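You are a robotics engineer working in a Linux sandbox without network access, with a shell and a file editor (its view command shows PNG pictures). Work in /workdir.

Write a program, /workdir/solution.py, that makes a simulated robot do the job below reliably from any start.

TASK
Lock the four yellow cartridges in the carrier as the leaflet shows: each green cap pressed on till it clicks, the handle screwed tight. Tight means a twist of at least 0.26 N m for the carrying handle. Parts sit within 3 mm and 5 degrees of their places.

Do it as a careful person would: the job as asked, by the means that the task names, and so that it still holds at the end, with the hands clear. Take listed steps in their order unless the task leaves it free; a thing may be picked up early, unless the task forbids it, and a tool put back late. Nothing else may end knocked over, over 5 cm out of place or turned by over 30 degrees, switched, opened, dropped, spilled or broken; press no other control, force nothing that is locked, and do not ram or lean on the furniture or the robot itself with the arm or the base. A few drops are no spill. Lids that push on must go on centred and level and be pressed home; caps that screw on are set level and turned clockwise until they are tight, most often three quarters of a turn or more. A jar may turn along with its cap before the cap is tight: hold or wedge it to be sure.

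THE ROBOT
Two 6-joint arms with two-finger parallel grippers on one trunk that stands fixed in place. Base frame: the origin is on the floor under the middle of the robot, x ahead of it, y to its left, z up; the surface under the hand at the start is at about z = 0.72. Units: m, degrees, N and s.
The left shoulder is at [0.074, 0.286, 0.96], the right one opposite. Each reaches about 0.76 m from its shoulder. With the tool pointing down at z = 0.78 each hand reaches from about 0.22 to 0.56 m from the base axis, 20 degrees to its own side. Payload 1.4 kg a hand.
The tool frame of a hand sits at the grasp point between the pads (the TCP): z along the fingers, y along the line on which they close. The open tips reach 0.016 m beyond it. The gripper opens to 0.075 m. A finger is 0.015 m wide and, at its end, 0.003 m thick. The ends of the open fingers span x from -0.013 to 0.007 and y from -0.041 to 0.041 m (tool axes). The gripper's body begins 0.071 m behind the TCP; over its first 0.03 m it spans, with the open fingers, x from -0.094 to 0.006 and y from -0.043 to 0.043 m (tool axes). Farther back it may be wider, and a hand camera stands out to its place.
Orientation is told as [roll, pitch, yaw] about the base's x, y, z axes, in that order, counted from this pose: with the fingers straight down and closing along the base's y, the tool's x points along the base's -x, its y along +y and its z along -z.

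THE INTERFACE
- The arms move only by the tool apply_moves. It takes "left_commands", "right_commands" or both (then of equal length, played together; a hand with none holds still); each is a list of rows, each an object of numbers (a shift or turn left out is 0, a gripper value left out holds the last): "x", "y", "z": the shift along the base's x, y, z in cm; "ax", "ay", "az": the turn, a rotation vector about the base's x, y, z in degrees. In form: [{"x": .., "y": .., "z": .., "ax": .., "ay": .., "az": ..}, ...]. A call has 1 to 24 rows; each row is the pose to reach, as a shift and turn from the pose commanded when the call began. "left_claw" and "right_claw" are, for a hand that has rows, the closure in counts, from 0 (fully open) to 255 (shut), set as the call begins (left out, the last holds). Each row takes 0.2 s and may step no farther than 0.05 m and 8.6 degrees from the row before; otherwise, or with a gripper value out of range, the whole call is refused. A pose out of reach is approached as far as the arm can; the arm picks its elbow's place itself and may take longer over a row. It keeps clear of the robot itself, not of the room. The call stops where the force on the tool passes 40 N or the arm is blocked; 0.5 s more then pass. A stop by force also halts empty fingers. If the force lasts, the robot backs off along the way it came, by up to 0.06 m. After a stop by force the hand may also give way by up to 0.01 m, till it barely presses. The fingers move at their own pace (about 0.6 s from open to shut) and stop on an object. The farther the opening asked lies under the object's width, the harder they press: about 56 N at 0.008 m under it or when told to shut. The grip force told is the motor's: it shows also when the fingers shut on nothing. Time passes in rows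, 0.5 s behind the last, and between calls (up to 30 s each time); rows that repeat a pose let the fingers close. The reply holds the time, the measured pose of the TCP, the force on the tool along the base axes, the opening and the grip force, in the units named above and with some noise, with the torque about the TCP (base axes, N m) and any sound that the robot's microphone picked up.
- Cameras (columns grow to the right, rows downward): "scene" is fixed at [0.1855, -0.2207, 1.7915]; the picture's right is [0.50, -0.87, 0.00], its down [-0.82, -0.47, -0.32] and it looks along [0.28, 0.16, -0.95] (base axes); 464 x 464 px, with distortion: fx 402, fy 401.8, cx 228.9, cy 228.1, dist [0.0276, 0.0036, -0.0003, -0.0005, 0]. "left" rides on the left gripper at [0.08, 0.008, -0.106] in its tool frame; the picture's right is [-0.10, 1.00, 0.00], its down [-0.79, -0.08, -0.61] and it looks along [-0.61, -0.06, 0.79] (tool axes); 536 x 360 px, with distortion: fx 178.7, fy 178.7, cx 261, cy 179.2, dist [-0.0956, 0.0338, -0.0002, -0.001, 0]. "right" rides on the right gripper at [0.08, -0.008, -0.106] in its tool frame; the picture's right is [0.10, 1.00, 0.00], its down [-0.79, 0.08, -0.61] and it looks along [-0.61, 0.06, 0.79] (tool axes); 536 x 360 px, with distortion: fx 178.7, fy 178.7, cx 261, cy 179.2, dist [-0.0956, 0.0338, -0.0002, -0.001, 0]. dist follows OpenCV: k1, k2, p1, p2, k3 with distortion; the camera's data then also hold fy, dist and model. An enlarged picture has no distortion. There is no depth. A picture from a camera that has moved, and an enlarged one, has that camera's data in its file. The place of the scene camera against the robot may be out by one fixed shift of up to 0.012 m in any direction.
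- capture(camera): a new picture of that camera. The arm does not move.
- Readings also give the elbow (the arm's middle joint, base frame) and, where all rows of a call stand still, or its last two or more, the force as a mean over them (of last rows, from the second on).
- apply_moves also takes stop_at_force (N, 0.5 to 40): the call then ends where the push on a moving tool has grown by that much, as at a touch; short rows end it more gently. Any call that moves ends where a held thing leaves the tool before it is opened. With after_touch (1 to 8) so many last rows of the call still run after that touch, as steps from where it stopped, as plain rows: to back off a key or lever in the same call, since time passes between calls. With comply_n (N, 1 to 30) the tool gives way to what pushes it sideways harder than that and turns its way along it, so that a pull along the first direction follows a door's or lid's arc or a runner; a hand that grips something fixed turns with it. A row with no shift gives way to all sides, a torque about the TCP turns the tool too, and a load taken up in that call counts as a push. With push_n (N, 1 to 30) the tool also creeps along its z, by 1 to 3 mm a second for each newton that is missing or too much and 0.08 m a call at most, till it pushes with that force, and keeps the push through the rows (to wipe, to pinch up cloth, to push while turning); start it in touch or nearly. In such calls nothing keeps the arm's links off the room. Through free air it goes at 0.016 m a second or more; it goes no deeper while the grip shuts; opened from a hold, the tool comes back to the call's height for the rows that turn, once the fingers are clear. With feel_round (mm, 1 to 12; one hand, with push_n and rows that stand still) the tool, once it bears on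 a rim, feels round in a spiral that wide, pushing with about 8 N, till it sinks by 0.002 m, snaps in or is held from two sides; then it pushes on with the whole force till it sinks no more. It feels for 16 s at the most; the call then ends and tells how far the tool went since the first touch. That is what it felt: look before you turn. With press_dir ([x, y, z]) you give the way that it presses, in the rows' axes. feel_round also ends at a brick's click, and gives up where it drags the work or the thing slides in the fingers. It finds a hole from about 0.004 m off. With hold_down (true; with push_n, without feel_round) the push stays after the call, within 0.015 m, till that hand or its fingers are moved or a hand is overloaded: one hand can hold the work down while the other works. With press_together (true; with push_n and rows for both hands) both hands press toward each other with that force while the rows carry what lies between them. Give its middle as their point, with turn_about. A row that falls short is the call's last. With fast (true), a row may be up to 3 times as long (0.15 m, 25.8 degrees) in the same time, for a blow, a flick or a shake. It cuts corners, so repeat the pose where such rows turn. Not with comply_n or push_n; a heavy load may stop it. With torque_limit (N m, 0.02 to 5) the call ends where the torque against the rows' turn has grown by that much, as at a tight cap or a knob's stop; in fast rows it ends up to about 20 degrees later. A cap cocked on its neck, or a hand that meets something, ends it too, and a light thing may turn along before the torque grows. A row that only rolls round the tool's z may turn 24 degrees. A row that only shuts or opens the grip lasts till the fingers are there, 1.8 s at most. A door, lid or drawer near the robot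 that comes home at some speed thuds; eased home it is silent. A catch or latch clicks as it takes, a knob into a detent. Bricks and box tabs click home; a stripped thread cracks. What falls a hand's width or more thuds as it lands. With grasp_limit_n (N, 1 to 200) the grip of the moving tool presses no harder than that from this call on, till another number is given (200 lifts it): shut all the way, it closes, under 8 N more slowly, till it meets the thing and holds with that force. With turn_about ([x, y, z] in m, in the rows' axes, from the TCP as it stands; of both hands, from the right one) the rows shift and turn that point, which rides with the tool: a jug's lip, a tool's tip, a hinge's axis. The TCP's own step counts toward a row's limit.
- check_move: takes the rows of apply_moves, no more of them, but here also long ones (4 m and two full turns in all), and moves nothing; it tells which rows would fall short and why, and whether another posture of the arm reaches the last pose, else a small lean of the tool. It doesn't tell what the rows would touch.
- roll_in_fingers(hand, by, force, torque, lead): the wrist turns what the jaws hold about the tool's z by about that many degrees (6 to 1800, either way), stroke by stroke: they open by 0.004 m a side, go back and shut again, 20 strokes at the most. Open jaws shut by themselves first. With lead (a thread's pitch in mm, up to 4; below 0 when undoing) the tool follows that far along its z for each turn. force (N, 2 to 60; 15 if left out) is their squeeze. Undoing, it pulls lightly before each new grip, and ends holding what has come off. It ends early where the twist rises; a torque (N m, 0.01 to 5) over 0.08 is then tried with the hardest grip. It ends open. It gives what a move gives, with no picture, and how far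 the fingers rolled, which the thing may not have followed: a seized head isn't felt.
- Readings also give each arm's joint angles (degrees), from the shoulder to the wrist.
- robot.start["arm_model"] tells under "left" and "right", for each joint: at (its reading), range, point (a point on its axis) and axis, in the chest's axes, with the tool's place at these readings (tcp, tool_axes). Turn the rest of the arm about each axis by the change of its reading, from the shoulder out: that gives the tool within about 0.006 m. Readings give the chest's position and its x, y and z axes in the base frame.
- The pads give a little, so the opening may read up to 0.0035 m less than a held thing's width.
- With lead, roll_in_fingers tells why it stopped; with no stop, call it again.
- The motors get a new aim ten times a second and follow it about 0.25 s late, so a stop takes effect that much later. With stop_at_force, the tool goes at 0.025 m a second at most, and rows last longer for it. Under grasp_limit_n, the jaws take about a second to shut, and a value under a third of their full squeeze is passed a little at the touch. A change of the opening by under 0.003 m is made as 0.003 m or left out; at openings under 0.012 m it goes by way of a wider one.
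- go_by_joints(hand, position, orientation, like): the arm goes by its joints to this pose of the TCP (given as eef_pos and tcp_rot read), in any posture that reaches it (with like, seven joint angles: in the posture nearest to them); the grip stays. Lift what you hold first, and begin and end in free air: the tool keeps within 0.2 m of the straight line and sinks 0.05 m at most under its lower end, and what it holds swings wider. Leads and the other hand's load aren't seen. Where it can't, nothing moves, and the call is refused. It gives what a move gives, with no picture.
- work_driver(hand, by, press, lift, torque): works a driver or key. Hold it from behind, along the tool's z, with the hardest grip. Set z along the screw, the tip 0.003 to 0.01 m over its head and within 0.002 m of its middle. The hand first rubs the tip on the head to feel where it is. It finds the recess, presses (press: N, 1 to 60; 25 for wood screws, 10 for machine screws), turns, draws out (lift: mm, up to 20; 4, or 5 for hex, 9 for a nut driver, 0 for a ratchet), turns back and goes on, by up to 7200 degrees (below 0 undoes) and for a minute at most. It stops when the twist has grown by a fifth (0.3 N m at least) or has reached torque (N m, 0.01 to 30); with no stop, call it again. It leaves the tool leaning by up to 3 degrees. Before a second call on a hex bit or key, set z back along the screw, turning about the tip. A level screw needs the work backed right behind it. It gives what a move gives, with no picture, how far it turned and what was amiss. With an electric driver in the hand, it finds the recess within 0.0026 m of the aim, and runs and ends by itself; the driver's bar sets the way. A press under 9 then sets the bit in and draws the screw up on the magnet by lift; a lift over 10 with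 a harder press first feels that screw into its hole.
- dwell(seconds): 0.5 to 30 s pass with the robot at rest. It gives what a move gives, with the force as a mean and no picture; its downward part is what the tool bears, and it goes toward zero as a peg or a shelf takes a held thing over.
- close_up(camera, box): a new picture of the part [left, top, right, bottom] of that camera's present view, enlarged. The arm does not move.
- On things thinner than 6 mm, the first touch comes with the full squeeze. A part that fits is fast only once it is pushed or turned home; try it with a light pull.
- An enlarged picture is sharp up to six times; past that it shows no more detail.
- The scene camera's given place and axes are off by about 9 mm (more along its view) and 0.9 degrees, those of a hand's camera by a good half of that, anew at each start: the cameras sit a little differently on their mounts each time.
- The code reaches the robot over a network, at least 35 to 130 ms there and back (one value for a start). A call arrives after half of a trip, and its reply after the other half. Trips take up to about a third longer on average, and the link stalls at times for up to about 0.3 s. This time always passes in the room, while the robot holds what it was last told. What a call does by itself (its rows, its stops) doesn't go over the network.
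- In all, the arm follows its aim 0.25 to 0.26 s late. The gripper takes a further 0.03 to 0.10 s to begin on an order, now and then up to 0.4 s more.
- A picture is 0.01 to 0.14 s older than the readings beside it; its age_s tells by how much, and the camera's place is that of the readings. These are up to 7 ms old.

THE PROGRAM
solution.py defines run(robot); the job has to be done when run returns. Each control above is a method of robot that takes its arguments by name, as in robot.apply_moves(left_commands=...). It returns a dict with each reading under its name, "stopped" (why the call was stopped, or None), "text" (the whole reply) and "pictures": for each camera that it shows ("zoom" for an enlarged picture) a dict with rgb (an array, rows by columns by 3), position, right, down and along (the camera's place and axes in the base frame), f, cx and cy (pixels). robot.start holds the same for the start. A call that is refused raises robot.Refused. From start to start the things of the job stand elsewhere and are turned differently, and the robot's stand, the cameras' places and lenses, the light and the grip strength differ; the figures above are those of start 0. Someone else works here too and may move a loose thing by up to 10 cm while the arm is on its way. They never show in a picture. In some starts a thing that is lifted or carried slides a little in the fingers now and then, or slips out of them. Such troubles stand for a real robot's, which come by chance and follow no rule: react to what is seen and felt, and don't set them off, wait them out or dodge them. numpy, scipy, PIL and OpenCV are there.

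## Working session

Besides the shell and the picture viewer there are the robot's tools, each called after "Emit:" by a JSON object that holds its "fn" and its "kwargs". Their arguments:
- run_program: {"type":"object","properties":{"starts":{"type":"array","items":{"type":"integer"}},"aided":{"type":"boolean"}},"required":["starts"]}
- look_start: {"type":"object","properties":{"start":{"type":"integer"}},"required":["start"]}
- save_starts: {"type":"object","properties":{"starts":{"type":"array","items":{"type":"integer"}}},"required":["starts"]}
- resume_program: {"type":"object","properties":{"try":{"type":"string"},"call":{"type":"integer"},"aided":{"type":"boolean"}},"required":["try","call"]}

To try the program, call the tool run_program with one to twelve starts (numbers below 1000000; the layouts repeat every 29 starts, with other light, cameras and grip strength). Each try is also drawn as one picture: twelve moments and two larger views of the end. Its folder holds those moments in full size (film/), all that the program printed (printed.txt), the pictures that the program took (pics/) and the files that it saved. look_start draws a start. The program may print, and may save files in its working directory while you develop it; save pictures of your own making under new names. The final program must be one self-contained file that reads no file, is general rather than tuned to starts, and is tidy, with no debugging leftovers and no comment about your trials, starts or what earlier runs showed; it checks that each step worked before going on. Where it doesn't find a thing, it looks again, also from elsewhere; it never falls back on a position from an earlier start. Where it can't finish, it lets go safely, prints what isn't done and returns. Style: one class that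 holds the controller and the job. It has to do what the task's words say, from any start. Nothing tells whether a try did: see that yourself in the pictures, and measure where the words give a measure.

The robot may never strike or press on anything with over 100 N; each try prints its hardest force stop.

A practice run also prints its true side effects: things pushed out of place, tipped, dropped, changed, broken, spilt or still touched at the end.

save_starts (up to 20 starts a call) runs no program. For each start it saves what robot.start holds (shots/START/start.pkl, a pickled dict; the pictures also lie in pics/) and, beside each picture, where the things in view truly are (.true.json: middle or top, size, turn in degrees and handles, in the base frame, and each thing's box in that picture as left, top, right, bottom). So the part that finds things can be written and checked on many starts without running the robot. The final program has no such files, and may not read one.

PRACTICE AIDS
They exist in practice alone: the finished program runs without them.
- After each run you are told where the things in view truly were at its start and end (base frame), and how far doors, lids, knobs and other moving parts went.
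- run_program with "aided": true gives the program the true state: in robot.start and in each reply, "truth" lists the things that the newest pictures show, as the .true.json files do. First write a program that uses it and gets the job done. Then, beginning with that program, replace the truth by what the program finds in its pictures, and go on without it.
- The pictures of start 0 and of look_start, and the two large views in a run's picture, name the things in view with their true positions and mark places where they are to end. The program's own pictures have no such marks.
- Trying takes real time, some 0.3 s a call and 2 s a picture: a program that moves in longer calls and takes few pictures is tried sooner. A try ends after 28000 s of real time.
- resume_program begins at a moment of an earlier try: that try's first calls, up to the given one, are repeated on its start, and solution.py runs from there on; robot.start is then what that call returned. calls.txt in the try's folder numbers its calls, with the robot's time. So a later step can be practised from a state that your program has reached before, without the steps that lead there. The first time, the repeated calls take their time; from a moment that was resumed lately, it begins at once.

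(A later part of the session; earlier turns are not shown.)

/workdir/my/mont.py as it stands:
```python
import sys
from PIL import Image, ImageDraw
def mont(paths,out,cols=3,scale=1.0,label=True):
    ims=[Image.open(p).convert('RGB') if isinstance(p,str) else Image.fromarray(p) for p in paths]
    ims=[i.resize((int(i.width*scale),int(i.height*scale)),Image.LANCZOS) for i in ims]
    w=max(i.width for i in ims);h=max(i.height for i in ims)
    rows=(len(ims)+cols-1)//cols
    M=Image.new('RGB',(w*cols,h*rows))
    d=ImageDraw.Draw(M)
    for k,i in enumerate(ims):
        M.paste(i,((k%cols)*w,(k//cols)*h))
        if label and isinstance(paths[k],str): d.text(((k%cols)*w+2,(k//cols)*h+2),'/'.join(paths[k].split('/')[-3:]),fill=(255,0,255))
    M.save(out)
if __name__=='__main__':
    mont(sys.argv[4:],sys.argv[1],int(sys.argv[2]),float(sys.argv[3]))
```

```bash
cd /workdir/my/src; cat 50_find* 60_move*
```

```text
    # ------------------------------------------------------------ finding things

    def inside_board(self, places):
        """How far places (x, y) lie within the rim of the board."""
        if self.board is None:
            return np.ones(np.shape(places)[:-1])
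        return (BOARD_HALF - np.abs((places - self.board[:2, 3]) @ self.board[:2, :2])).min(-1)

    def floor(self, places):
        return np.where(self.inside_board(places) > 0, BOARD_TOP, TABLE_TOP)

    def uncovered(self, view, things):
        """Mask of the pixels in which neither the robot nor one of these things shows."""
        camera = self.camera(view)[0]
        mask = np.ones(view.image.shape[:2], np.uint8)
        shapes = [corners for corners, _ in self.robot_in(view, camera)]
        shapes += [apply(inv(camera) @ self.pose(thing), block_skin(box)) for thing in things for box in thing.kind.blocks]
        for corners in shapes:
            corners = corners[corners[:, 2] > 0.25 * norm(corners, axis=1)]
            if len(corners) > 2:
                cv2.fillConvexPoly(mask, cv2.convexHull(project(view, corners).astype(np.int32)), 0)
        return cv2.erode(mask, np.ones((3, 3))).astype(np.float32)

    def overhead(self, views, masks, colour, height):
        """Map of the table: how well the views agree on a colour at a height over it."""
        points = np.dstack([TABLE_CELLS, self.floor(TABLE_CELLS) + height])
        total, weight = 0, 0.4
        for view, mask in zip(views, masks):
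            camera = self.camera(view)[0]
            pixels = project(view, apply(inv(camera), points))
            seen = sample(mask, pixels, cv2.BORDER_CONSTANT) * ramp(norm(points - camera[:3, 3], axis=2), 0.95, 0.55)
            total, weight = total + seen * sample(np.ascontiguousarray(view.like[..., colour]), pixels), weight + seen
        return (total / weight).astype(np.float32)

    def guesses(self, kind, rest, views):
        """Places where a part may rest in this way, likeliest first: each a score and the poses that fit there."""
        masks = [self.uncovered(view, self.things) for view in views]
        if kind is CARTRIDGE:  # its steel top may hide all of its yellow
            masks = [mask * (1 - 0.8 * view.like[..., STEEL]) for mask, view in zip(masks, views)]
        height = apply(rest, kind.middle)[0, 2]
        levels = {0: 1} if height < 0.06 else {-0.13: -0.3, -0.07: 0.4, 0: 0.4, 0.06: 0.4, 0.13: -0.3}
        evidence = sum(weight * self.overhead(views, masks, kind.colour, height + h) for h, weight in levels.items())
        angles, filters = zip(*footprints(kind, rest))
        scores = np.array([cv2.filter2D(evidence, -1, kernel, borderType=cv2.BORDER_CONSTANT) for kernel in filters])
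        poses = turn(Z, np.array(angles)) @ rest
        for _ in range(6):
            best = np.unravel_index(scores.argmax(), scores.shape)
            if scores[best] < 0.2:
                break
            near = norm(TABLE_CELLS - TABLE_CELLS[best[1:]], axis=2) < np.ptp(kind.skin, axis=0).min() / 2 + 0.01
            places, rivals, chosen = TABLE_CELLS[near], scores[:, near], []
            for i in np.argsort(-rivals.max(1)):
                if rivals[i].max() > 0.8 * scores[best] and all(pose[:3, 2] @ poses[i][:3, 2] < 0.5 for pose in chosen):
                    place = places[rivals[i].argmax()]
                    chosen.append(shift(*place, self.floor(place)) @ poses[i])
            yield scores[best], chosen[:3]
            scores[:, near] = 0

    def rest(self, thing, pose, spread):
        """Believe that a thing rests at about this pose. At the board's rim its height and tilt are open."""
        at_rim = abs(self.inside_board(apply(pose, thing.kind.middle)[0, :2])) < 0.025
        tilt = 0.15 if lean(pose) % np.pi < DEG else 15 if at_rim else 2 if thing.kind is HANDLE else 0.5
        height = 10 if at_rim or thing.kind is YOKE else 0.4
        self.believe(thing, None, pose, (tilt, tilt, 6), (spread, spread, height))

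    def snapshot(self):
        return (self.covariance.copy(), [arm.errors.copy() for arm in self.arms],
                [(thing, thing.on, thing.pose) for thing in self.things])

    def restore(self, snapshot):
        self.covariance = snapshot[0].copy()
        for arm, errors in zip(self.arms, snapshot[1]):
            arm.errors = errors.copy()
        for thing, on, pose in snapshot[2]:
            thing.on, thing.pose = on, pose

    def by_showing(self, thing, views):
        """The views that show a thing, those that show most of it first."""
        shown = [sum(len(seen.edges.points) for seen in self.sightings(view, [thing])) for view in views]
        return [views[i] for i in np.argsort(shown)[::-1] if shown[i]]

    def fill(self, thing, view):
        """Area in pixels by which the paints agree rather than disagree with the thing's pose."""
        camera = self.camera(view)[0]
        pose = inv(camera) @ self.pose(thing)
        skin = apply(pose, thing.kind.skin)
        skin = skin[:, :2] / np.maximum(skin[:, 2:], 0.03)
        low, high = skin.min(0) - 0.01, skin.max(0) + 0.01
        rays = np.c_[np.array(list(product(*np.linspace(low, high, 70).T))), np.ones(4900)]
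        depth, paint = cast([(pose, thing.kind)], rays)
        others = [(inv(camera) @ self.pose(other), other.kind) for other in self.things if other is not thing]
        pixels = project(view, rays)[None]
        like = np.choose(paint, [sample(np.ascontiguousarray(view.like[..., i]), pixels)[0] for i in range(6)])
        seen = sample(self.uncovered(view, []), pixels, cv2.BORDER_CONSTANT)[0] * (depth < cast(others, rays)[0])
        return (like - 0.4) @ seen * np.prod((high - low) * view.focal) / 4900

    def choose_pose(self, thing, poses, views, spread):
        """Fit a resting thing from each of some rival poses and keep the best fit; its mean match."""
        before, trials = self.snapshot(), []
        for pose in poses:
            self.rest(thing, pose, spread)
            matches = []
            for view in self.by_showing(thing, views)[:4]:
                self.absorb(view, [thing])
                matches += [thing.match] if thing.match is not None else []
            fill = sum(self.fill(thing, view) for view in views) if len(poses) > 1 else 0
            trials.append(Record(match=sum(matches) / (len(matches) + 0.1), fill=fill, after=self.snapshot()))
            self.restore(before)
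        self.note("rivals", thing, poses, trials)
        least = max(0.45, 0.75 * max(trial.match for trial in trials))
        best = max(trials, key=lambda trial: (trial.match > least, trial.fill))
        if best.match > least:
            self.restore(best.after)
        return best.match > least

    def find(self, thing, views, spread=8):
        """Search the views for a lost thing, among what isn't one of the known things."""
        for rest in thing.kind.rests:
            guesses = list(self.guesses(thing.kind, rest, views))
            self.things.append(thing)
            if any(self.choose_pose(thing, poses, views, spread) for _, poses in guesses):
                self.lost.remove(thing)
                return True
            self.things.remove(thing)
        return False

    def find_all(self, views):
        failed = set()
        for thing in list(self.lost):
            if thing.kind.name not in failed and not self.find(thing, views):
                failed.add(thing.kind.name)

    def find_carrier(self, views):
        """Find the carrier in the single view that shows it best, as the arms are not yet known well."""
        best = [max([score for score, _ in self.guesses(CARRIER, EYE, [view])], default=0) for view in views]
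        for i in np.argsort(best)[::-1]:
            if self.find(self.carrier, [views[i]], 25):
                for view in self.by_showing(self.carrier, views[:i] + views[i + 1:]):
                    self.absorb(view, [self.carrier])
                return True
        return False

    def lose(self, thing):
        """Give up a thing's pose, and keep clear of where it may be now."""
        if thing in self.lost:
            return
        height = np.ptp(thing.kind.skin[:, 2]) / MM
        thing.zone = [drum(100 + np.abs(thing.kind.skin[:, :2]).max() / MM, 0, height,
                           shift(*self.middle(thing)[:2], BOARD_TOP))]
        thing.on = thing.seat = thing.match = None
        self.things.remove(thing)
        self.lost.append(thing)

    def refit(self, views):
        """Go through the views once more with all known things, giving less weight to the first fits."""
        self.covariance[:60, :60] += np.diag(np.tile(0.2 * ERROR_SPREAD, 2) ** 2)
        for thing in self.things:
            self.doubt(thing, (0, 0, 1), (3, 3, 0))
        for view in views:
            self.fade_wander(view.arm, 1)
            self.absorb(view, self.things)

    def note(self, *what):
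        pass

    # ------------------------------------------------------------ keeping clear

    def obstacles(self, skip=()):
        blocks = self.body + self.furniture + [box for thing in self.lost for box in thing.zone]
        for thing in self.things:
            if thing not in skip and thing.on not in self.arms:
                pose = self.pose(thing)
                blocks += [Record(half=box.half, corner=box.corner, at=pose @ box.at) for box in thing.kind.blocks]
        return blocks

    def clearance(self, arm, joints, blocks, opening=None, laden=False, other=None):
        """Least gap to the blocks, the other arm and the arm itself for each row of joint angles."""
        points, radii = self.balls(arm, joints, opening)
        beside, beside_radii = self.balls(self.other(arm), other)
        own = np.full(len(joints), np.inf)
        if laden and arm.held:
            skin = apply(self.true_links(arm, joints)[:, 6] @ arm.held.pose, arm.held.kind.skin)
            points, radii = np.concatenate([points, skin], 1), np.r_[radii, np.zeros(skin.shape[1])]
        few = np.flatnonzero((radii > 0.02) | (np.arange(len(radii)) % 4 == 0))
        gaps = cdist(points[:, few].reshape(-1, 3), beside[::2]) - beside_radii[::2]
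        own = np.minimum(own, (gaps.min(1).reshape(len(joints), -1) - radii[few]).min(1) - 0.03)
        hand = few[few >= 12]
        gaps = norm(points[:, hand, None] - points[:, None, :4], axis=3).min(2) - radii[hand] - radii[0]
        least = np.minimum(np.minimum(own, gaps.min(1)), 0.06)
        x, y, z = (np.ascontiguousarray(points[..., i]) for i in range(3))
        for box in blocks:
            low, high = (box.at[:3, 3] + way * (np.abs(box.at[:3, :3]) @ box.half + 0.09) for way in (-1, 1))
            row, ball = np.nonzero((z < high[2]) & (x > low[0]) & (x < high[0]) & (y > low[1]) & (y < high[1]))
            if len(row):
                np.minimum.at(least, row, block_distance(box, apply(inv(box.at), points[row, ball])) - radii[ball])
        return least

    def room(self, arm, joints):
        return joint_room(joints - arm.errors[OFFSETS])

    def route(self, arm, goal, margin):
        """Corners in joint space of a way to the goal that keeps a margin, except near its ends. None if none is found.

        Two random trees grow from the ends, in turn by shifts of the tool and toward poses between the ends.
        """
        blocks, ends = self.obstacles(), np.array([self.true_joints(arm), goal])
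        end_gaps, least_room = self.clearance(arm, ends, blocks, laden=True), min(0, self.room(arm, ends).min())

        def rays(starts, targets, longest=np.inf):
            """How far, as a share, each straight way is free."""
            lengths = norm((targets - starts) * JOINT_LEVERS, axis=1) + 1e-9
            count = int(min(lengths.max(), longest) / 0.014) + 2
            shares = np.minimum(1, longest / lengths)[:, None] * np.arange(count + 1) / count
            joints = (starts[:, None] + shares[:, 1:, None] * (targets - starts)[:, None]).reshape(-1, 6)
            away = norm((joints[:, None] - ends) * JOINT_LEVERS, axis=2)
            wanted = np.minimum((end_gaps - 2 * MM + 3 * margin * away).min(1), margin)
            fine = (self.clearance(arm, joints, blocks, laden=True) > wanted) & (self.room(arm, joints) > least_room - DEG)
            return shares[np.arange(len(starts)), fine.reshape(len(starts), -1).cumprod(1).sum(1)]

        def shortened(way):
            corners = [0]
            while corners[-1] < len(way) - 1:
                here = corners[-1]
                later = np.arange(len(way) - 1, here, -1)
                corners.append(later[((rays(way[[here] * len(later)], way[later]) == 1) | (later == here + 1)).argmax()])
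            return way[corners]

        nodes, parents, trees, tried = ends, [None, None], np.array([0, 1]), set()
        for _ in range(25):
            ours, theirs = np.flatnonzero(trees == 0), np.flatnonzero(trees == 1)
            spans = cdist(nodes[ours] * JOINT_LEVERS, nodes[theirs] * JOINT_LEVERS)
            spans[[i in tried for i in ours]] += 0.3
            spans[:, [j in tried for j in theirs]] += 0.3
            pairs = np.unravel_index(np.argsort(spans, None)[:40:10], spans.shape)
            pairs = np.c_[ours[pairs[0]], theirs[pairs[1]]]
            tried.update(pairs.ravel())
            for way in pairs[rays(*nodes[pairs.T]) == 1].tolist():
                while parents[way[0]] is not None:
                    way.insert(0, parents[way[0]])
                while parents[way[-1]] is not None:
                    way.append(parents[way[-1]])
                return shortened(nodes[way])
            for tree, members in enumerate((ours, theirs)):
                stops = between(*self.true_links(arm, ends)[:, 6], self.random.uniform(0, 1, 12))
                stops = turn(Z, self.random.normal(0, 0.4, 12)) @ twist(self.random.normal(0, 0.15, (12, 6))) @ stops
                stops[:, :3, 3] = self.random.uniform([0.2, -0.35, 0.85], [0.6, 0.35, 1.25], (12, 3))
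                targets = self.solve(arm, stops)
                starts = members[cdist(targets * JOINT_LEVERS, nodes[members] * JOINT_LEVERS).argmin(1)]
                movers = np.r_[starts, starts[:4]]
                shifts = frame(self.random.normal([0, 0, 0.05], 0.05, (len(movers), 3)))
                targets = np.vstack([targets, self.solve(arm, shifts @ self.true_links(arm, nodes[movers])[:, 6])])
                starts = np.r_[starts, movers]
                steps = rays(nodes[starts], targets, 0.12)[:, None] * (targets - nodes[starts])
                grown = norm(steps * JOINT_LEVERS, axis=1) > 0.02
                nodes = np.vstack([nodes, (nodes[starts] + steps)[grown]])
                parents += list(starts[grown])
                trees = np.r_[trees, np.full(grown.sum(), tree)]
        return None

    # ------------------------------------------------------------ moving

    def loaded(self, arm, joints):
        """Joint angles to command so that the soft joints, under their load, come to these readings."""
        return joints - weight_torques(joints, [arm.load]) / JOINT_STIFFNESS

    def command(self, arm, joints):
        return arm.shoulder @ link_poses(self.loaded(arm, joints) + arm.lag)[..., 6, :, :]

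    def bear(self, arm, force, place=None):
        """From the next move on, carry a weight at a place in the tool frame; below zero, press down there."""
        arm.load = (6, arm.load[1] if place is None else place, force / 9.81)

    def send(self, arm, joints, touching=False, step=0.048, **options):
        """Move through rows of true joint angles. A hand that touches something may be stopped; gives the reason."""
        joints = joints - arm.errors[OFFSETS] - arm.errors[SOFTNESS] * weight_torques(joints, LINK_MASSES + [arm.load])
        poses, before = [], arm.aim
        for pose in self.command(arm, joints):
            way = untwist(inv(before) @ pose)
            parts = int(max(norm(way[:3]) / (8.2 * DEG), norm(way[3:]) / step)) + 1
            poses += list(between(before, pose, np.arange(1, parts + 1) / parts))
            before = pose
        for poses in np.array_split(np.array(poses), (len(poses) + 23) // 24):
            shifts = (poses[:, :3, 3] - arm.aim[:3, 3]) * 100
            turns = untwist(poses @ inv(arm.aim))[:, :3] / DEG
            rows = [dict(zip(("x", "y", "z", "ax", "ay", "az"), row)) for row in np.c_[shifts, turns].tolist()]
            self.read(self.robot.apply_moves(**{arm.name + "_commands": rows}, **options))
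            stopped = self.reply["stopped"]
            arm.aim = arm.reading if stopped else poses[-1]
            self.check_hold(arm)
            if stopped and not touching:
                raise RuntimeError(f"the {arm.name} arm was {stopped}")
            if stopped:
                return stopped
        if not touching:
            arm.lag = (joints_for(inv(arm.shoulder) @ arm.aim) - self.loaded(arm, arm.joints)).clip(-MOST_LAG, MOST_LAG)
        return None

    def check_hold(self, arm):
        if arm.held and arm.opening < 0.5 * arm.width:
            thing, arm.held = arm.held, None
            self.lose(thing)
            self.bear(arm, 0)
            raise RuntimeError(f"the {thing.kind.name} slipped out of the fingers")

    def fingers(self, arm, opening):
        closure = round(255 * (1 - np.clip(opening / FULL_OPENING, 0, 1)))
        self.read(self.robot.apply_moves(**{arm.name + "_commands": [{"x": 0.0}], arm.name + "_claw": closure}))

    def glide(self, arm, goal, step=0.015, **options):
        """Go straight to a true pose of the tool."""
        start = self.tool(arm)
        way = untwist(inv(start) @ goal)
        rows = int(max(norm(way[3:]), 0.25 * norm(way[:3])) / step) + 1
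        return self.send(arm, self.solve(arm, between(start, goal, np.arange(1, rows + 1) / rows)), step=1.5 * step, **options)

    def settle(self, arm, goal, way=UP, within=0.7 * MM):
        """Work the tool against the joints' friction onto the line through a pose along a way."""
        for _ in range(4):
            miss = goal[:3, 3] - self.tool(arm)[:3, 3]
            if norm(np.cross(miss, way)) < within and abs(miss @ way) < 3 * within:
                break
            self.glide(arm, between(self.tool(arm), goal, 0.8))

    def travel(self, arm, goal):
        """Go to true joint angles on a free way, more slowly where it is narrow. False if there is none."""
        for margin in (0.022, 0.016, 0.01):
            corners = self.route(arm, goal, margin)
            if corners is not None:
                break
        else:
            return False
        line = np.vstack([np.linspace(a, b, int(norm((b - a) * JOINT_LEVERS) / 0.008) + 2)[1:]
                          for a, b in zip(corners, corners[1:])])
        line = np.vstack([corners[0], line])
        tools = self.true_links(arm, line)[:, 6]
        steps = untwist(inv(tools[:-1]) @ tools[1:])
        lengths = np.maximum(norm(steps[:, 3:], axis=1), 0.33 * norm(steps[:, :3], axis=1))
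        from_end = np.minimum(np.cumsum(lengths), np.cumsum(lengths[::-1])[::-1])
        gaps = self.clearance(arm, line[1:], self.obstacles(), laden=True)
        pace = np.clip(np.minimum(0.008 + 0.8 * gaps, 0.012 + 0.7 * from_end), 0.008, 0.035 if arm.held else 0.045)
        clock = np.r_[0, np.cumsum(lengths / pace)]
        ticks = np.linspace(0, clock[-1], int(clock[-1]) + 2)[1:]
        self.send(arm, np.column_stack([np.interp(ticks, clock, angles) for angles in line.T]))
        arm.lag = 0
        arm.aim = self.command(arm, arm.joints)
        return True

    def reach(self, arm, tool):
        return self.room(arm, self.solve(arm, tool)) > -3 * DEG and self.travel(arm, self.solve(arm, tool))

    def park(self, arm):
        return np.abs(arm.joints - PARKED).max() < 4 * DEG or self.travel(arm, self.true_joints(arm) - arm.joints + PARKED)
```

```bash
cd /workdir/my/src; cat 70_hands*
```

```text
    # ------------------------------------------------------------ looking again

    def review(self, view):
        """Learn from a view. Loose things that it plainly doesn't show at their places are sought in it anew."""
        self.absorb(view, self.things)
        for thing in list(self.things):
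            if thing.on is None and thing is not self.carrier and thing.match is not None and thing.match < 0.15 and thing.shown > 15:
                self.note("gone", thing)
                self.lose(thing)
        self.find_all([view])

    def look(self, arm, *things):
        """Look with a hand camera, and once more enlarged at the given things."""
        views = [self.picture(arm)]
        self.review(views[0])
        things = [thing for thing in things if thing in self.things]
        if things:
            to_camera = inv(self.tool(arm) @ arm.view.mount @ twist(arm.errors[MOUNT]))
            points = np.vstack([apply(to_camera @ self.pose(thing), thing.kind.skin) for thing in things])
            pixels = project(arm.view, points).clip(0, arm.view.image.shape[1::-1])
            size = np.array(arm.view.image.shape[1::-1])
            share = np.clip(((np.ptp(pixels, axis=0) + 24) / size).max(), 0.55 * MM * arm.view.focal[0] / points[:, 2].mean() / 2, 1)
            corner = np.clip((pixels.min(0) + pixels.max(0) - share * size) / 2, 0, (1 - share) * size)
            if share < 0.8:
                earlier = [thing.match for thing in self.things]
                views.append(self.picture(arm, [*corner, *(corner + max(share, 1 / 6) * size)]))
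                self.absorb(views[-1], self.things)
                for thing, match in zip(self.things, earlier):
                    thing.match = match if thing.match is None else thing.match
        self.note("look", arm, things, views)

    # ------------------------------------------------------------ choosing grasps

    def effort(self, arm, tools, thing, rise, width, margin=4 * MM):
        """Cost of coming to, rising from and leaving each of these tool poses; infinite where it can't be done."""
        back = thing.kind.approach
        stages = np.stack([tools, rise @ tools, tools @ shift(z=-0.4 * back), tools @ shift(z=-back)], -3)
        joints = self.solve(arm, stages)
        room = self.room(arm, joints).min(-1)
        cost, near = np.full(room.shape, np.inf), room > (margin - 2 * MM) * DEG / MM
        if near.any():
            gaps = self.clearance(arm, joints[near].reshape(-1, 6), self.obstacles([thing]), opening_for(width), other=PARKED)
            gap = (gaps.reshape(-1, 4) - np.array([0, 2, 2, 5]) * MM).min(1)
            strain = ramp(room[near], 20 * DEG, 0) ** 2 + 0.1 * (joints[near][:, 0, 4:] ** 2).sum(1)
            cost[near] = np.where(gap > margin, strain + 2 * ramp(gap, 18 * MM, 0) ** 2, np.inf)
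        return cost

    def efforts(self, thing, place):
        """Table over arms, yaws and grasps of what it costs to hold a thing at a place."""
        kind = thing.kind
        tools = place.pose @ YAWS[:, None] @ kind.grasps
        usable = (kind.yaws | (place.period == 1))[:, None] & (tools[..., 2, 2] < 0.2)
        table = np.full((2,) + usable.shape, np.inf)
        for (row, arm), width in product(zip(table, self.arms), set(kind.widths)):
            some = usable & (kind.widths == width)
            row[some] = self.effort(arm, tools[some], thing, place.rise, width)
        lever = norm((tools[..., :3, 3] - apply(place.pose, kind.middle))[..., :2], axis=-1)
        return table + (kind.mass * lever / 0.01) ** 2

    def resting(self, kind, pose):
        """A place on the board or table. A part may be put there turned by any multiple of the period."""
        return Record(pose=pose, rise=LIFT, period=kind.period, seat=None)

    def canted(self, kind, seat, aside=(0, 0)):
        """Move that leans a part in its seat outward, and shifts it outward and sideways."""
        pose = self.carrier.pose @ shift(*seat[:3, 3]) @ turn(Z, np.arctan2(seat[1, 3], seat[0, 3]))
        return pose @ shift(*aside) @ turn(Y, kind.cant) @ inv(pose)

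    def seating(self, kind, seat):
        """A place on the carrier."""
        return Record(pose=self.carrier.pose @ seat, rise=shift(z=kind.hover) @ self.canted(kind, seat),
                      period=kind.period if kind is YOKE else 1, seat=seat)

    def stops(self, thing):
        """Free places on the board where a thing can be put down to be grasped anew."""
        kind = thing.kind
        blocks = [box for box in self.obstacles([thing]) if box.at[2, 3] + box.half[2] > BOARD_TOP + 5 * MM]
        spots = np.array(list(product(np.arange(0.26, 0.56, 0.02), np.arange(-0.4, 0.45, 0.02), [BOARD_TOP + 0.02])))
        gaps = np.min([block_distance(box, apply(inv(box.at), spots)) for box in blocks], 0)
        reach = norm(np.abs(spots[:, :2]) - [0.06, 0.3], axis=1)
        merit = np.minimum(gaps, 0.13) + np.minimum(self.inside_board(spots[:, :2]), 0.05) - 0.3 * np.abs(reach - 0.36)
        stops = []
        for _ in range(5):
            spot = spots[merit.argmax()]
            merit[norm(spots - spot, axis=1) < 0.1] = -1
            for rest in kind.rests:
                for yaw in YAWS[:kind.period if lean(rest) % np.pi < DEG else None:3]:
                    pose = shift(*spot[:2], BOARD_TOP) @ yaw @ rest
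                    skin = apply(pose, kind.skin)
                    if self.inside_board(spot[:2]) > np.ptp(skin[:, :2], axis=0).max() / 3 + 0.015 and all(
                            block_distance(box, apply(inv(box.at), skin)).min() > 0.015 for box in blocks):
                        stops.append(self.resting(kind, pose))
        return stops

    def plan(self, thing, goals, stops=()):
        """The first leg of the cheapest way to bring a thing to one of the goals, perhaps by way of stops."""
        kind, places = thing.kind, [*goals, *stops]
        costs = np.where(kind.yaws[:, None], kind.costs, np.inf)
        tables = np.array([self.efforts(thing, place) for place in places])
        puts = np.array([np.min([np.roll(table, step, 1) for step in range(0, len(YAWS), place.period)], 0)
                         for table, place in zip(tables, places)])
        left = np.r_[np.zeros(len(goals)), np.full(len(stops), np.inf)][:, None, None, None]
        for _ in range(3 if stops else 0):
            onward = tables[len(goals):] + costs + (puts + left).min(0)
            left[len(goals):] = 3 + onward.min((1, 2, 3), keepdims=True)
        total = self.efforts(thing, self.resting(kind, self.pose(thing))) + costs + puts + left
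        place, arm, yaw, grasp = np.unravel_index(total.argmin(), total.shape)
        return Record(thing=thing, goal=places[place], arm=self.arms[arm], grasp=YAWS[yaw] @ kind.grasps[grasp],
                      width=kind.widths[grasp], cost=total.min())

    # ------------------------------------------------------------ taking and putting

    def sees(self, thing):
        return (thing.match or 0) > 0.45

    def approach(self, arm, thing, grasp, width):
        """Bring the open fingers round a thing, looking at it on the way."""
        kind = thing.kind
        self.park(self.other(arm))
        if abs(arm.opening - opening_for(width)) > 3 * MM:
            self.fingers(arm, opening_for(width))
        if not self.reach(arm, self.pose(thing) @ grasp @ shift(z=-kind.approach)):
            raise RuntimeError(f"no free way to the {kind.name}")
        planned = self.middle(thing)
        for back in (0.4 * kind.approach, 0):
            if thing.on is None:
                self.doubt(thing, (0, 0, 2), (3, 3, 0))
            self.look(arm, thing)
            if thing.on is None and not self.sees(thing):
                self.lose(thing)
            if thing in self.lost or norm(self.middle(thing) - planned) > 0.012:
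                raise RuntimeError(f"the {kind.name} isn't where it was")
            goal = self.pose(thing) @ grasp @ shift(z=-back)
            self.glide(arm, goal, 0.012)
            self.settle(arm, goal, goal[:3, 2], 1.2 * MM)
        self.note("at grasp", arm, thing, goal)

    def take(self, plan):
        """Grasp a thing and lift it."""
        arm, thing = plan.arm, plan.thing
        self.note("plan", plan)
        self.approach(arm, thing, plan.grasp, plan.width)
        origin = self.resting(thing.kind, self.pose(thing))
        off = untwist(inv(self.tool(arm)) @ origin.pose @ plan.grasp) * [0, 1, 0, 1, 0, 1]
        self.fingers(arm, 0)
        if abs(arm.opening + 1.5 * MM - plan.width) > 4 * MM:
            self.draw_back(arm, thing, opening_for(plan.width))
            self.lose(thing)
            raise RuntimeError(f"the fingers missed the {thing.kind.name}")
        self.believe(thing, arm, twist(off) @ inv(plan.grasp), (0.5, 0.7, 0.5), (0.7, 0.4, 0.7), np.zeros(3))
        arm.held, arm.width, arm.match, arm.origin = thing, plan.width, 0.65, origin
        self.hold_up(arm)
        self.glide(arm, shift(z=0.04) @ self.tool(arm), 0.01)
        self.inspect(arm)

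    def inspect(self, arm):
        """See how the held thing sits in the fingers. The worse its outline fits, the farther it may have slid."""
        for scale, enough in ((0.15, 0.8 * arm.match), (1.5, 0.45), (5, 0.45)):
            self.doubt(arm.held, np.array([0.1, 2, 0.1]) * scale, np.array([2, 0.1, 2]) * scale, np.zeros(3))
            self.look(arm, arm.held)
            if (arm.held.match or 0) > enough:
                arm.match = arm.held.match
                break

    def carry(self, arm, goal):
        """Bring the held thing over a goal; gives the turn about the thing's axis that suits the arm there."""
        thing = arm.held
        turns = turn(Z, np.arange(0, 360, 5 if goal.period == 1 else 10 * goal.period) * DEG)
        costs = self.effort(arm, self.over(arm, goal.pose @ turns), thing, goal.rise, arm.width, margin=0)
        for i in np.argsort(costs)[:3]:
            if np.isfinite(costs[i]) and self.reach(arm, goal.rise @ self.over(arm, goal.pose @ turns[i])):
                self.inspect(arm)
                return turns[i]
        return None

    def over(self, arm, seat, height=0):
        """Pose of the tool that holds its thing at a height over a seat."""
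        return shift(z=height) @ seat @ inv(arm.held.pose)

    def height(self, arm, seat):
        return (self.pose(arm.held) - seat)[2, 3]

    def lean_on(self, arm, force):
        """From the next move on, set the held thing's weight down and press it down with a force."""
        self.bear(arm, -force, arm.held.pose[:3, 3])

    def hold_up(self, arm):
        self.bear(arm, 9.81 * arm.held.kind.mass, apply(arm.held.pose, arm.held.kind.middle)[0])

    def descend(self, arm, seat, within):
        """Lower the held thing in short steps, with a light push where it lags. False if it catches."""
        while True:
            before = self.height(arm, seat)
            self.hold_up(arm)
            self.glide(arm, self.over(arm, seat, max(before - 7 * MM, -3 * MM)), 0.003, touching=True)
            self.note("sink", arm, seat)
            if arm.held.kind.cant and 0 < within and self.height(arm, seat) < within:
                return True
            if within < self.height(arm, seat) < before - 2 * MM:
                continue
            self.lean_on(arm, 2.5)
            self.glide(arm, self.over(arm, seat, self.height(arm, seat)), 0.003, touching=True)
            self.note("sunk", arm, seat)
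            if not within < self.height(arm, seat) < before - 2.5 * MM:
                return self.height(arm, seat) <= within

    def sink(self, arm, seat):
        """Lower the held thing into a seat on the carrier. Where it catches, lift it and aim a little aside."""
        kind = arm.held.kind
        for aside in ASIDES[:4 if kind.cant else None] * kind.spacing:
            spot = shift(*aside) @ self.carrier.pose @ seat
            spots = [self.canted(kind, seat, nudge) @ spot for nudge in NUDGES] if kind.cant else [spot]
            self.glide(arm, self.over(arm, spots[0], kind.entry + 6 * MM), 0.004)
            self.settle(arm, self.over(arm, spots[0], kind.entry + 4 * MM))
            if any(self.descend(arm, nudged, kind.entered) for nudged in spots):
                return
            self.hold_up(arm)
            for _ in range(2):
                self.glide(arm, shift(z=kind.hover - self.height(arm, spot)) @ self.tool(arm), 0.005, touching=True)
            self.doubt(self.carrier, (0, 0, 1), (2, 2, 0))
            self.inspect(arm)
        raise RuntimeError(f"the {kind.name} doesn't go into its seat")

    def draw_back(self, arm, thing, opening):
        tool = self.tool(arm)
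        self.fingers(arm, opening)
        self.glide(arm, tool @ shift(z=-thing.kind.approach), 0.012)

    def let_go(self, arm, on, pose):
        """Take the load off the hand, open it and draw back from a thing that should now have a pose on a support."""
        thing = arm.held
        self.bear(arm, 0)
        self.glide(arm, self.tool(arm), 0.008, touching=True)
        arm.held = None
        self.believe(thing, on, pose, (2, 2, 2), (2, 2, 2))
        self.draw_back(arm, thing, arm.width + 0.014)
        self.look(arm, thing)

    def put_down(self, arm, stop):
        """Set the held thing down on the board. False if the arm can't bring it there."""
        thing, spin = arm.held, self.carry(arm, stop)
        if spin is None:
            return False
        self.glide(arm, self.over(arm, stop.pose @ spin, 7 * MM), 0.006)
        self.descend(arm, stop.pose @ spin, -3 * MM)
        self.let_go(arm, None, stop.pose @ spin)
        if not self.sees(thing):
            self.lose(thing)
        return True
```

```bash
cd /workdir/my/src; cat 80_job*; cat ../dev.py; cat ../run_all.py
```

```text
    # ------------------------------------------------------------ finding everything

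    def survey(self):
        """Look over the table from above, find the parts and note what stands around them."""
        for arm in self.arms:
            self.balance_white(self.picture(arm))
            self.send(arm, self.true_joints(arm) + np.outer([0.3, 0.6, 1], [0, -5, -3, -6, 0, 0]) * DEG)
        self.furniture.append(block(600, 50, 0, 2000, at=shift(0.4, -0.52)))
        views = []
        for arm in self.arms:
            for joints in OUTLOOKS:
                views += self.view_from(arm, joints * [arm.side, 1, 1, 1, arm.side, arm.side])
        if not self.find_carrier(views):
            for view in self.further_views(np.array([0.43, 0])):
                views.append(view)
                if self.find_carrier([view]):
                    break
            else:
                raise RuntimeError("the carrier can't be seen")
        self.board = self.carrier.pose @ shift(*BOARD_MIDDLE)
        self.find_all(views)
        self.refit(views)
        self.board = self.carrier.pose @ shift(*BOARD_MIDDLE)
        self.furnish()

    def furnish(self):
        self.furniture = [Record(half=box.half, corner=box.corner, at=self.board @ box.at) for box in SURROUNDINGS]

    def view_from(self, arm, joints):
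        """A list with the view from these joint angles; empty if the arm can't get there."""
        return [self.picture(arm)] if self.park(self.other(arm)) and self.travel(arm, joints) else []

    def further_views(self, centre):
        """Views of a spot on the table from several sides, then of other spots, the nearest first."""
        spots = np.array(list(product((0.28, 0.48, 0.66), (-0.38, -0.13, 0.13, 0.38))))
        ways = pointing(*np.array(list(product(range(-120, 121, 20), range(0, 61, 15)))).T * DEG)
        used = np.zeros((1, 3))
        for spot in [centre] * 3 + list(spots[np.argsort(norm(spots - centre, axis=1))]):
            tools = shift(*spot, BOARD_TOP) @ ways @ shift(-0.02, 0, -np.array([[0.24], [0.3], [0.38]]))
            tools = tools[tools[..., 2, 3] > 0.95]
            merits = []
            for arm in self.arms:
                joints = self.solve(arm, tools)
                fine = (self.room(arm, joints) > 0) & (self.clearance(arm, joints, self.obstacles(), other=PARKED) > 0.02)
                new = np.minimum(cdist(tools[:, :3, 3], used).min(1), 0.15)
                merits.append(np.where(fine, 2 * new - norm(tools[:, :3, 3] - [*spot, BOARD_TOP], axis=1), -np.inf))
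            side, best = np.unravel_index(np.argmax(merits), np.shape(merits))
            if np.isfinite(merits[side][best]):
                used = np.vstack([used, tools[best, :3, 3]])
                yield from self.view_from(self.arms[side], self.solve(self.arms[side], tools[best]))

    def search(self):
        """Look from more and more places until no part is lost."""
        zones = [box.at[:2, 3] for thing in self.lost for box in thing.zone]
        views = []
        for view in self.further_views(zones[0] if zones else self.board[:2, 3]):
            self.review(view)
            views.append(view)
            self.find_all(views[-3:])
            self.note("search", view)
            if not self.lost:
                break
        for thing in self.lost:
            thing.zone = []

    # ------------------------------------------------------------ the steps of the leaflet

    def of_kind(self, kind):
        return [thing for thing in self.things if thing.kind is kind]

    def loose(self, kind):
        return [thing for thing in self.of_kind(kind) if thing.seat is None]

    def free_seats(self, kind):
        return [seat for seat in kind.seats if all(thing.seat is not seat for thing in self.of_kind(kind))]

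    def clear_the_way(self):
        """Move small parts away from the carrier that the hands couldn't get at once it is full."""
        for thing in self.loose(CAP) + self.loose(HANDLE):
            if norm((self.pose(thing) - self.carrier.pose)[:2, 3]) < 0.25:
                things, furniture = self.things, self.furniture
                self.things = [other for other in things if other.kind is CAP or other is thing]
                self.furniture = furniture + [block(81, 81, 0, 30, 35, self.carrier.pose),
                                              block(75, 75, 0, 200, 20, self.carrier.pose)]
                later = self.efforts(thing, self.resting(thing.kind, self.pose(thing)))
                self.things = things
                stops = self.stops(thing) if (later + thing.kind.costs).min() > 3.5 else []
                self.furniture = furniture
                plan = self.plan(thing, stops) if stops else None
                if plan and plan.cost < np.inf:
                    self.take(plan)
                    self.set_aside(plan.arm, plan.goal)

    def set_aside(self, arm, *wanted):
        if not any(self.put_down(arm, stop) for stop in [*wanted, *self.stops(arm.held), arm.origin]):
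            raise RuntimeError(f"no place to set the {arm.held.kind.name} down")

    def fetch(self, kind, seats):
        """Bring a loose part over one of the seats, grasping it anew on the way if need be."""
        for _ in range(4):
            goals = [self.seating(kind, seat) for seat in seats]
            plans = [self.plan(thing, goals) for thing in self.loose(kind)]
            if all(plan.cost > 7 for plan in plans):
                plans += [self.plan(thing, goals, self.stops(thing)) for thing in self.loose(kind)]
            plan = min(plans, key=lambda plan: plan.cost, default=None)
            if plan is None or plan.cost == np.inf:
                raise RuntimeError(f"no {kind.name} can be {'grasped' if plans else 'seen'}")
            self.take(plan)
            if plan.goal.seat is None:
                self.set_aside(plan.arm, plan.goal)
                continue
            self.doubt(self.carrier, (0, 0, 0.5), (1, 1, 0))
            for goal in [plan.goal] + [goal for goal in goals if goal is not plan.goal]:
                spin = self.carry(plan.arm, goal)
                if spin is not None:
                    return plan.arm, goal.seat, spin
            self.set_aside(plan.arm)
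        raise RuntimeError(f"the {kind.name} can't be brought to its seat")

    def fit(self, kind, seats):
        """Put one more part of a kind into one of the seats, and see that it sits there."""
        arm, seat, spin = self.fetch(kind, seats)
        thing, self.clicked, self.screwed = arm.held, False, 0
        self.sink(arm, seat @ spin)
        if kind is CAP:
            self.press(arm, self.carrier.pose @ seat @ spin)
        if kind is CARTRIDGE:
            self.push_home(arm, self.carrier.pose @ seat @ spin)
        self.let_go(arm, self.carrier, seat @ spin)
        if not self.sees(thing):
            self.lose(thing)
            raise RuntimeError(f"the {kind.name} didn't stay in its seat")
        if norm((thing.pose - seat)[:3, 3]) > 4 * MM or lean(thing.pose) > 5 * DEG:
            self.believe(thing, None, self.pose(thing), (1, 1, 1), (1, 1, 1))
            raise RuntimeError(f"the {kind.name} doesn't sit right")
        self.believe(thing, self.carrier, seat @ turn(Z, heading(thing.pose)), (0.3, 0.3, 1), (0.7, 0.7, 0.4))
        thing.seat = seat
        self.note("seated", thing)

    def push_home(self, arm, seat):
        """Set the held cartridge upright in its pocket, and push harder and harder until it is down and stays so."""
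        down = 0
        for force in (-3.5, *range(2, 40, 4)):
            self.lean_on(arm, force)
            self.glide(arm, self.over(arm, seat, max(self.height(arm, seat) - 3 * MM, 0)), 0.004, touching=True)
            self.note("press", arm, seat)
            down += self.height(arm, seat) < arm.held.kind.within
            if down >= 2 and force > 4:
                return

    def press(self, arm, seat):
        """Press the held cap down harder and harder until it clicks."""
        for force in range(6, 47, 4):
            self.lean_on(arm, force)
            self.glide(arm, self.over(arm, seat, self.height(arm, seat)), 0.006, touching=True)
            self.note("press", arm, seat)
            if self.clicked:
                return
        raise RuntimeError("the cap doesn't click")

    def round_handle(self, handle, headings, tilt):
        """Poses of the tool at the handle's bar, with the fingers tilted toward these headings."""
        return shift(*(self.pose(handle) @ BAR)[:3, 3]) @ pointing(headings, tilt) @ shift(z=-7 * MM)

    def choose_sweep(self, handle):
        """The arm, tilt and last heading that best allow quarter turns of the handle, and a bit more."""
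        headings, sweeps = np.arange(-150, 151, 5) * DEG, []
        for arm, tilt in product(self.arms, np.array([40, 50, 60, 70]) * DEG):
            costs = self.effort(arm, self.round_handle(handle, headings, tilt), handle, EYE, FULL_OPENING)
            sweeps += [(costs[i:i + 24].mean() + 0.1 * tilt, arm, tilt, headings[i + 5]) for i in range(len(costs) - 23)]
        cost, *sweep = min(sweeps, key=lambda sweep: sweep[0])
        if cost == np.inf:
            raise RuntimeError("no arm can turn the handle")
        return sweep

    def swing(self, arm, handle, tilt, end, pace, **options):
        """Swing the hand round the stud to a heading. Gives the reason if it is stopped."""
        start = bearing(self.tool(arm))
        headings = np.linspace(start, end, int(abs(end - start) / pace) + 2)[1:]
        return self.send(arm, self.solve(arm, self.round_handle(handle, headings, tilt)), **options)

    def tighten(self, arm, handle, tilt):
        """The last twist, made while pressing down so that the carrier doesn't turn along. True if it is tight."""
        axis = (inv(self.tool(arm)) @ self.pose(handle))[:3, 3]
        self.bear(arm, -1, axis)
        give = norm((self.command(arm, arm.joints) - arm.reading)[:3, 3])
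        self.bear(arm, -min(10, 0.065 / give), axis)  # with more give the robot would stop as if blocked
        tight = False
        if not self.swing(arm, handle, tilt, bearing(self.tool(arm)), DEG, touching=True, step=0.008):
            stopped = self.swing(arm, handle, tilt, bearing(self.tool(arm)) - 22 * DEG, DEG,
                                 touching=True, torque_limit=TIGHT_TORQUE)
            tight = "torque" in (stopped or "") or self.reply[arm.name + "_wrist_torque"][2] > TIGHT_TORQUE
            self.note("tighten", arm, handle, stopped)
        self.bear(arm, 0)
        self.swing(arm, handle, tilt, bearing(self.tool(arm)), DEG, touching=True, step=0.02)
        return tight

    def screw_tight(self, handle):
        """Screw the handle down by quarter turns, holding its bar by the ends and by the sides in turn."""
        arm, tilt, end = self.choose_sweep(handle)
        jams = 0
        for stroke in range(30):
            start = end + 5 * DEG + (heading(self.pose(handle)) - end - 5 * DEG) % (90 * DEG)
            if stroke == 0:
                self.approach(arm, handle, inv(self.pose(handle)) @ self.round_handle(handle, start, tilt), FULL_OPENING)
            else:
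                self.swing(arm, handle, tilt, start, 7.5 * DEG)
                self.doubt(self.carrier, (0, 0, 1), (1, 1, 0))
                self.look(arm)
                goal = self.round_handle(handle, start, tilt)
                self.settle(arm, goal, goal[:3, 2], MM)
            self.fingers(arm, 0)
            start, gripped = bearing(self.tool(arm)), 14 * MM < arm.opening < 62 * MM
            stopped = gripped and self.swing(arm, handle, tilt, end, 5 * DEG, touching=True, torque_limit=SNUG_TORQUE)
            if stopped and self.screwed > 0.7 * THREAD_LENGTH:
                self.tight = self.tighten(arm, handle, tilt)
            self.note("stroke", arm, handle, stopped)
            now = bearing(self.tool(arm))
            self.screwed = min(THREAD_LENGTH, self.screwed + THREAD_PITCH * (start - now) / (360 * DEG))
            bar = now + round((heading(self.pose(handle)) - start) / (90 * DEG)) * 90 * DEG - heading(self.carrier.pose)
            self.believe(handle, self.carrier, handle.seat @ shift(z=-self.screwed) @ turn(Z, bar), (0.2, 0.2, 3), (0.2, 0.2, 1))
            jams += bool(stopped)
            if self.tight or jams > 3 or not gripped:
                break
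            self.fingers(arm, FULL_OPENING)
        self.draw_back(arm, handle, FULL_OPENING)
        self.look(arm, handle)
        if not gripped:
            self.lose(handle)
        if not self.tight:
            raise RuntimeError("the handle doesn't get tight")

    # ------------------------------------------------------------ the whole job

    def work(self):
        """Do whatever the leaflet still asks for, in its order."""
        if self.board is None:
            self.survey()
        for kind in LEAFLET:
            while self.free_seats(kind):
                if self.lost:
                    self.search()
                seats = self.free_seats(kind)
                if kind is CARTRIDGE:
                    self.clear_the_way()
                    seats = [seat for seat in seats if seat[0, 3] == seats[0][0, 3]]  # the far pockets first
                self.fit(kind, seats)
        self.screw_tight(*self.of_kind(HANDLE))

    def recover(self):
        """After a setback, get the hands free and look again."""
        for arm in self.arms:
            if arm.held:
                self.hold_up(arm)
                self.glide(arm, shift(z=arm.held.kind.hover) @ self.tool(arm), 0.008, touching=True)
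                self.inspect(arm)
                self.set_aside(arm)
            elif self.board is not None and np.abs(arm.joints - PARKED).max() > 4 * DEG:
                self.bear(arm, 0)
                self.look(arm)

    def undone(self):
        missing = [f"{len(self.free_seats(kind))} x {kind.name} not fitted" for kind in LEAFLET if self.free_seats(kind)]
        return missing + ([] if self.tight else ["handle not tight"])

    def attempt(self, *steps):
        try:
            for step in steps:
                step()
        except (RuntimeError, self.robot.Refused) as setback:
            print("Setback:", setback)
            self.note("setback")
            return False
        return True

    def finish(self):
        for arm in self.arms:
            self.park(arm)

    def run(self):
        if not (self.attempt(self.work) or any(self.attempt(self.recover, self.work) for _ in range(MOST_SETBACKS))):
            self.attempt(self.recover)
        self.attempt(self.finish)
        print("Not done: " + ", ".join(self.undone()) if self.undone() else "Done: all parts fitted, handle tight.")


def run(robot):
    CarrierJob(robot).run()
from job import *
import job,pickle,time,os,sys
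from mont import mont
np.set_printoptions(precision=1,suppress=True,linewidth=200)
NAMES={'carrier base':CARRIER,'yellow gas cartridge':CARTRIDGE,'yoke plate':YOKE,'green stem cap':CAP,'carrying handle':HANDLE}
KINDS={k.name:k for k in NAMES.values()}
CEN={'carrier':108,'cartridge':95.5,'yoke plate':13,'cap':9,'handle':24.5}
SKIP=('left_','right_','chest','text','pictures','time','truth','head pan')
def log(*a):
    with open('log.txt','a') as f: print(*a,file=f)
class Spy:
    quiet=False
    def __init__(s,r): s.r=r;s.start=r.start;s.Refused=r.Refused;s.calls=0;s.log=[];s.truth=r.start.get('truth')
    def __getattr__(s,n):
        f=getattr(s.r,n)
        def g(**k):
            s.calls+=1;o=f(**k);s.log.append((n,k,{a:b for a,b in o.items() if a not in('pictures','text')}))
            if o.get('truth'): s.truth=o['truth']
            x={a:b for a,b in o.items() if not a.startswith(SKIP) and b is not None and a!='taken' and 'joints allow' not in a and 'an f, cx' not in a}
            x={a:b for a,b in x.items() if not a.startswith(('stopped in','stops so'))}
            if s.quiet: x.pop('stopped',0)
            if x and n!='check_move': log(f'   !! #{s.calls}',x)
            return o
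        return g
def overlay(J,v,scale=1,things=None):
    im=cv2.resize(np.clip(v.image,0,255).astype(np.uint8),None,fx=scale,fy=scale,interpolation=cv2.INTER_CUBIC)
    for s in J.sightings(v,J.things if things is None else things):
        for u in s.edges.pixels: cv2.circle(im,tuple(np.round((u*scale+(scale-1)/2)*16).astype(int)),12,(255,0,255),-1,cv2.LINE_AA,4)
    return im
class Dev(CarrierJob):
    pics=True;loud=True;keep=None
    def __init__(s,robot): super().__init__(Spy(robot))
    def err(s,t):
        """estimate minus truth, relative to the carrier, mm"""
        T=s.robot.truth or [];c=apply(s.pose(t),np.array([0,0,CEN[t.kind.name]/1000]))[0]
        b=[o for o in T if o['name']=='carrier base']
        if b and not hasattr(s,'b0'): s.b0=np.array(b[0]['centre'])
        if b: s.b0=np.array(b[0]['centre'])
        o=[o for o in T if NAMES.get(o['name']) is t.kind]
        if not o or not hasattr(s,'b0'): return '?'
        c=c-apply(s.pose(s.carrier),np.array([0,0,.108]))[0]+s.b0
        o=min(o,key=lambda o:norm(c-o['centre']))
        return f"err{(c-o['centre'])*1000} true{(o['centre']-s.b0)*1000+[0,0,108-CEN[t.kind.name]]} tilt {lean(s.pose(t))/DEG:.1f}/{o['tilt']} yaw {o['yaw']}"
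    def state(s,arm,tag='',goal=None):
        r=s.reply;n=arm.name;e='' if goal is None else f"miss{(s.tool(arm)-goal)[:3,3]*1000}"
        print(f"  #{s.robot.calls} t{r['time']:.0f} {tag} {e} F{np.array(r.get(n+'_mean force',r[n+'_ft_force']))} T{np.round(r[n+'_wrist_torque'],2).tolist()} w{arm.opening*1000:.1f} g{r[n+'_grasp_force']}")
    def true_of(s,t):
        c=apply(s.pose(t),np.array([0,0,CEN[t.kind.name]/1000]))[0]
        o=[o for o in s.robot.truth or [] if NAMES.get(o['name']) is t.kind]
        return min(o,key=lambda o:norm(c-o['centre'])) if o else None
    def note(s,w,*a):
        n=f"#{s.robot.calls} t{s.reply['time']:.0f}" if hasattr(s,'reply') else ''
        if w=='look':
            arm,things,views=a
            if s.pics:
                for i,v in enumerate(views): cv2.imwrite(f'o{s.robot.calls-len(views)+i+1:04d}.jpg',overlay(s,v)[...,::-1])
            log(f'  {n} look',*[f"{t.kind.name} m{-1 if t.match is None else t.match:.2f} {s.err(t)}"+(f" hand{t.pose[:3,3]*1000}" if t is arm.held else '') for t in things],*[f'BAD {t.kind.name} {t.match:.2f}/{t.shown:.0f}' for t in s.things if t.match is not None and t.match<0.45 and t not in things and t.on is None])
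        elif w in('sink','sunk','press'):
            d=inv(frame(a[1][:3,3]))@s.pose(a[0].held);r=s.reply;m=a[0].name
            log(f"   {n} {w} at{d[:3,3]*1000} lean{d[:2,2]/DEG} F{np.array(r[m+'_ft_force'])}")
        elif w=='at grasp': log(f"  {n} at grasp miss{(s.tool(a[0])-a[2])[:3,3]*1000}")
        elif w=='plan':
            p=a[0];log(f"{n} PLAN {p.thing.kind.name} at{s.middle(p.thing)*1000} {p.arm.name} cost {p.cost:.1f} w{p.width*1000:.0f} tilt {180-lean(p.grasp)/DEG:.0f} -> {'seat' if p.goal.seat is not None else 'stop'}{p.goal.pose[:3,3]*1000} lean {lean(p.goal.pose)/DEG:.0f}")
        elif w=='seated': log(f"{n} SEATED {a[0].kind.name} {s.err(a[0])}");s.save(f'at{s.robot.calls:04d}')
        elif w in('stroke','tighten'):
            r=s.reply;m=a[0].name;log(f"  {n} {w} w{a[0].opening*1000:.1f} T{r[m+'_wrist_torque'][2]} F{r[m+'_ft_force']} {(a[2] or '')[:60]} {s.err(a[1])} car {[o['yaw'] for o in s.robot.truth or [] if 'base' in o['name']]}")
        elif w=='gone': log(f"{n} GONE {a[0].kind.name} {a[0].match:.2f}/{a[0].shown:.0f} {s.err(a[0])}")
        elif w=='search':
            log(f"{n} SEARCH lost {[t.kind.name for t in s.lost]}");cv2.imwrite(f'o{s.robot.calls:04d}.jpg',overlay(s,a[0])[...,::-1])
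        elif w=='setback': log(f"{n} SETBACK",sys.exc_info()[1])
    def survey(s):
        super().survey();log('SURVEY',[t.kind.name for t in s.lost]);s.save(f'at{s.robot.calls:04d}')
    def save(s,name):
        s.at=s.robot.calls;d={k:v for k,v in s.__dict__.items() if k not in('robot','reply')}
        d['arms']=s.arms
        class P(pickle.Pickler):
            def persistent_id(_,o): return next((n for n,k in KINDS.items() if k is o),None) or next(((n,i) for n,k in KINDS.items() for i,x in enumerate(getattr(k,'seats',())) if x is o),None)
        P(open(name+'.pkl','wb')).dump(d);pickle.dump(s.robot.log,open('log.pkl','wb'));log('saved',name,'cpu',round(time.process_time()))
    def restore_from(s,path):
        class U(pickle.Unpickler):
            def persistent_load(_,n): return KINDS[n] if isinstance(n,str) else KINDS[n[0]].seats[n[1]]
        s.__dict__.update(U(open(path,'rb')).load());s.robot.calls=s.at;return s
def offline(path):
    J=Dev.__new__(Dev);J.robot=Record(truth=None,calls=0);return J.restore_from(path)
import sys; sys.path.insert(0,'/workdir/my')
from dev import *
def run(robot):
    J=Dev(robot)
    try: J.run()
    finally: J.save('end')
```

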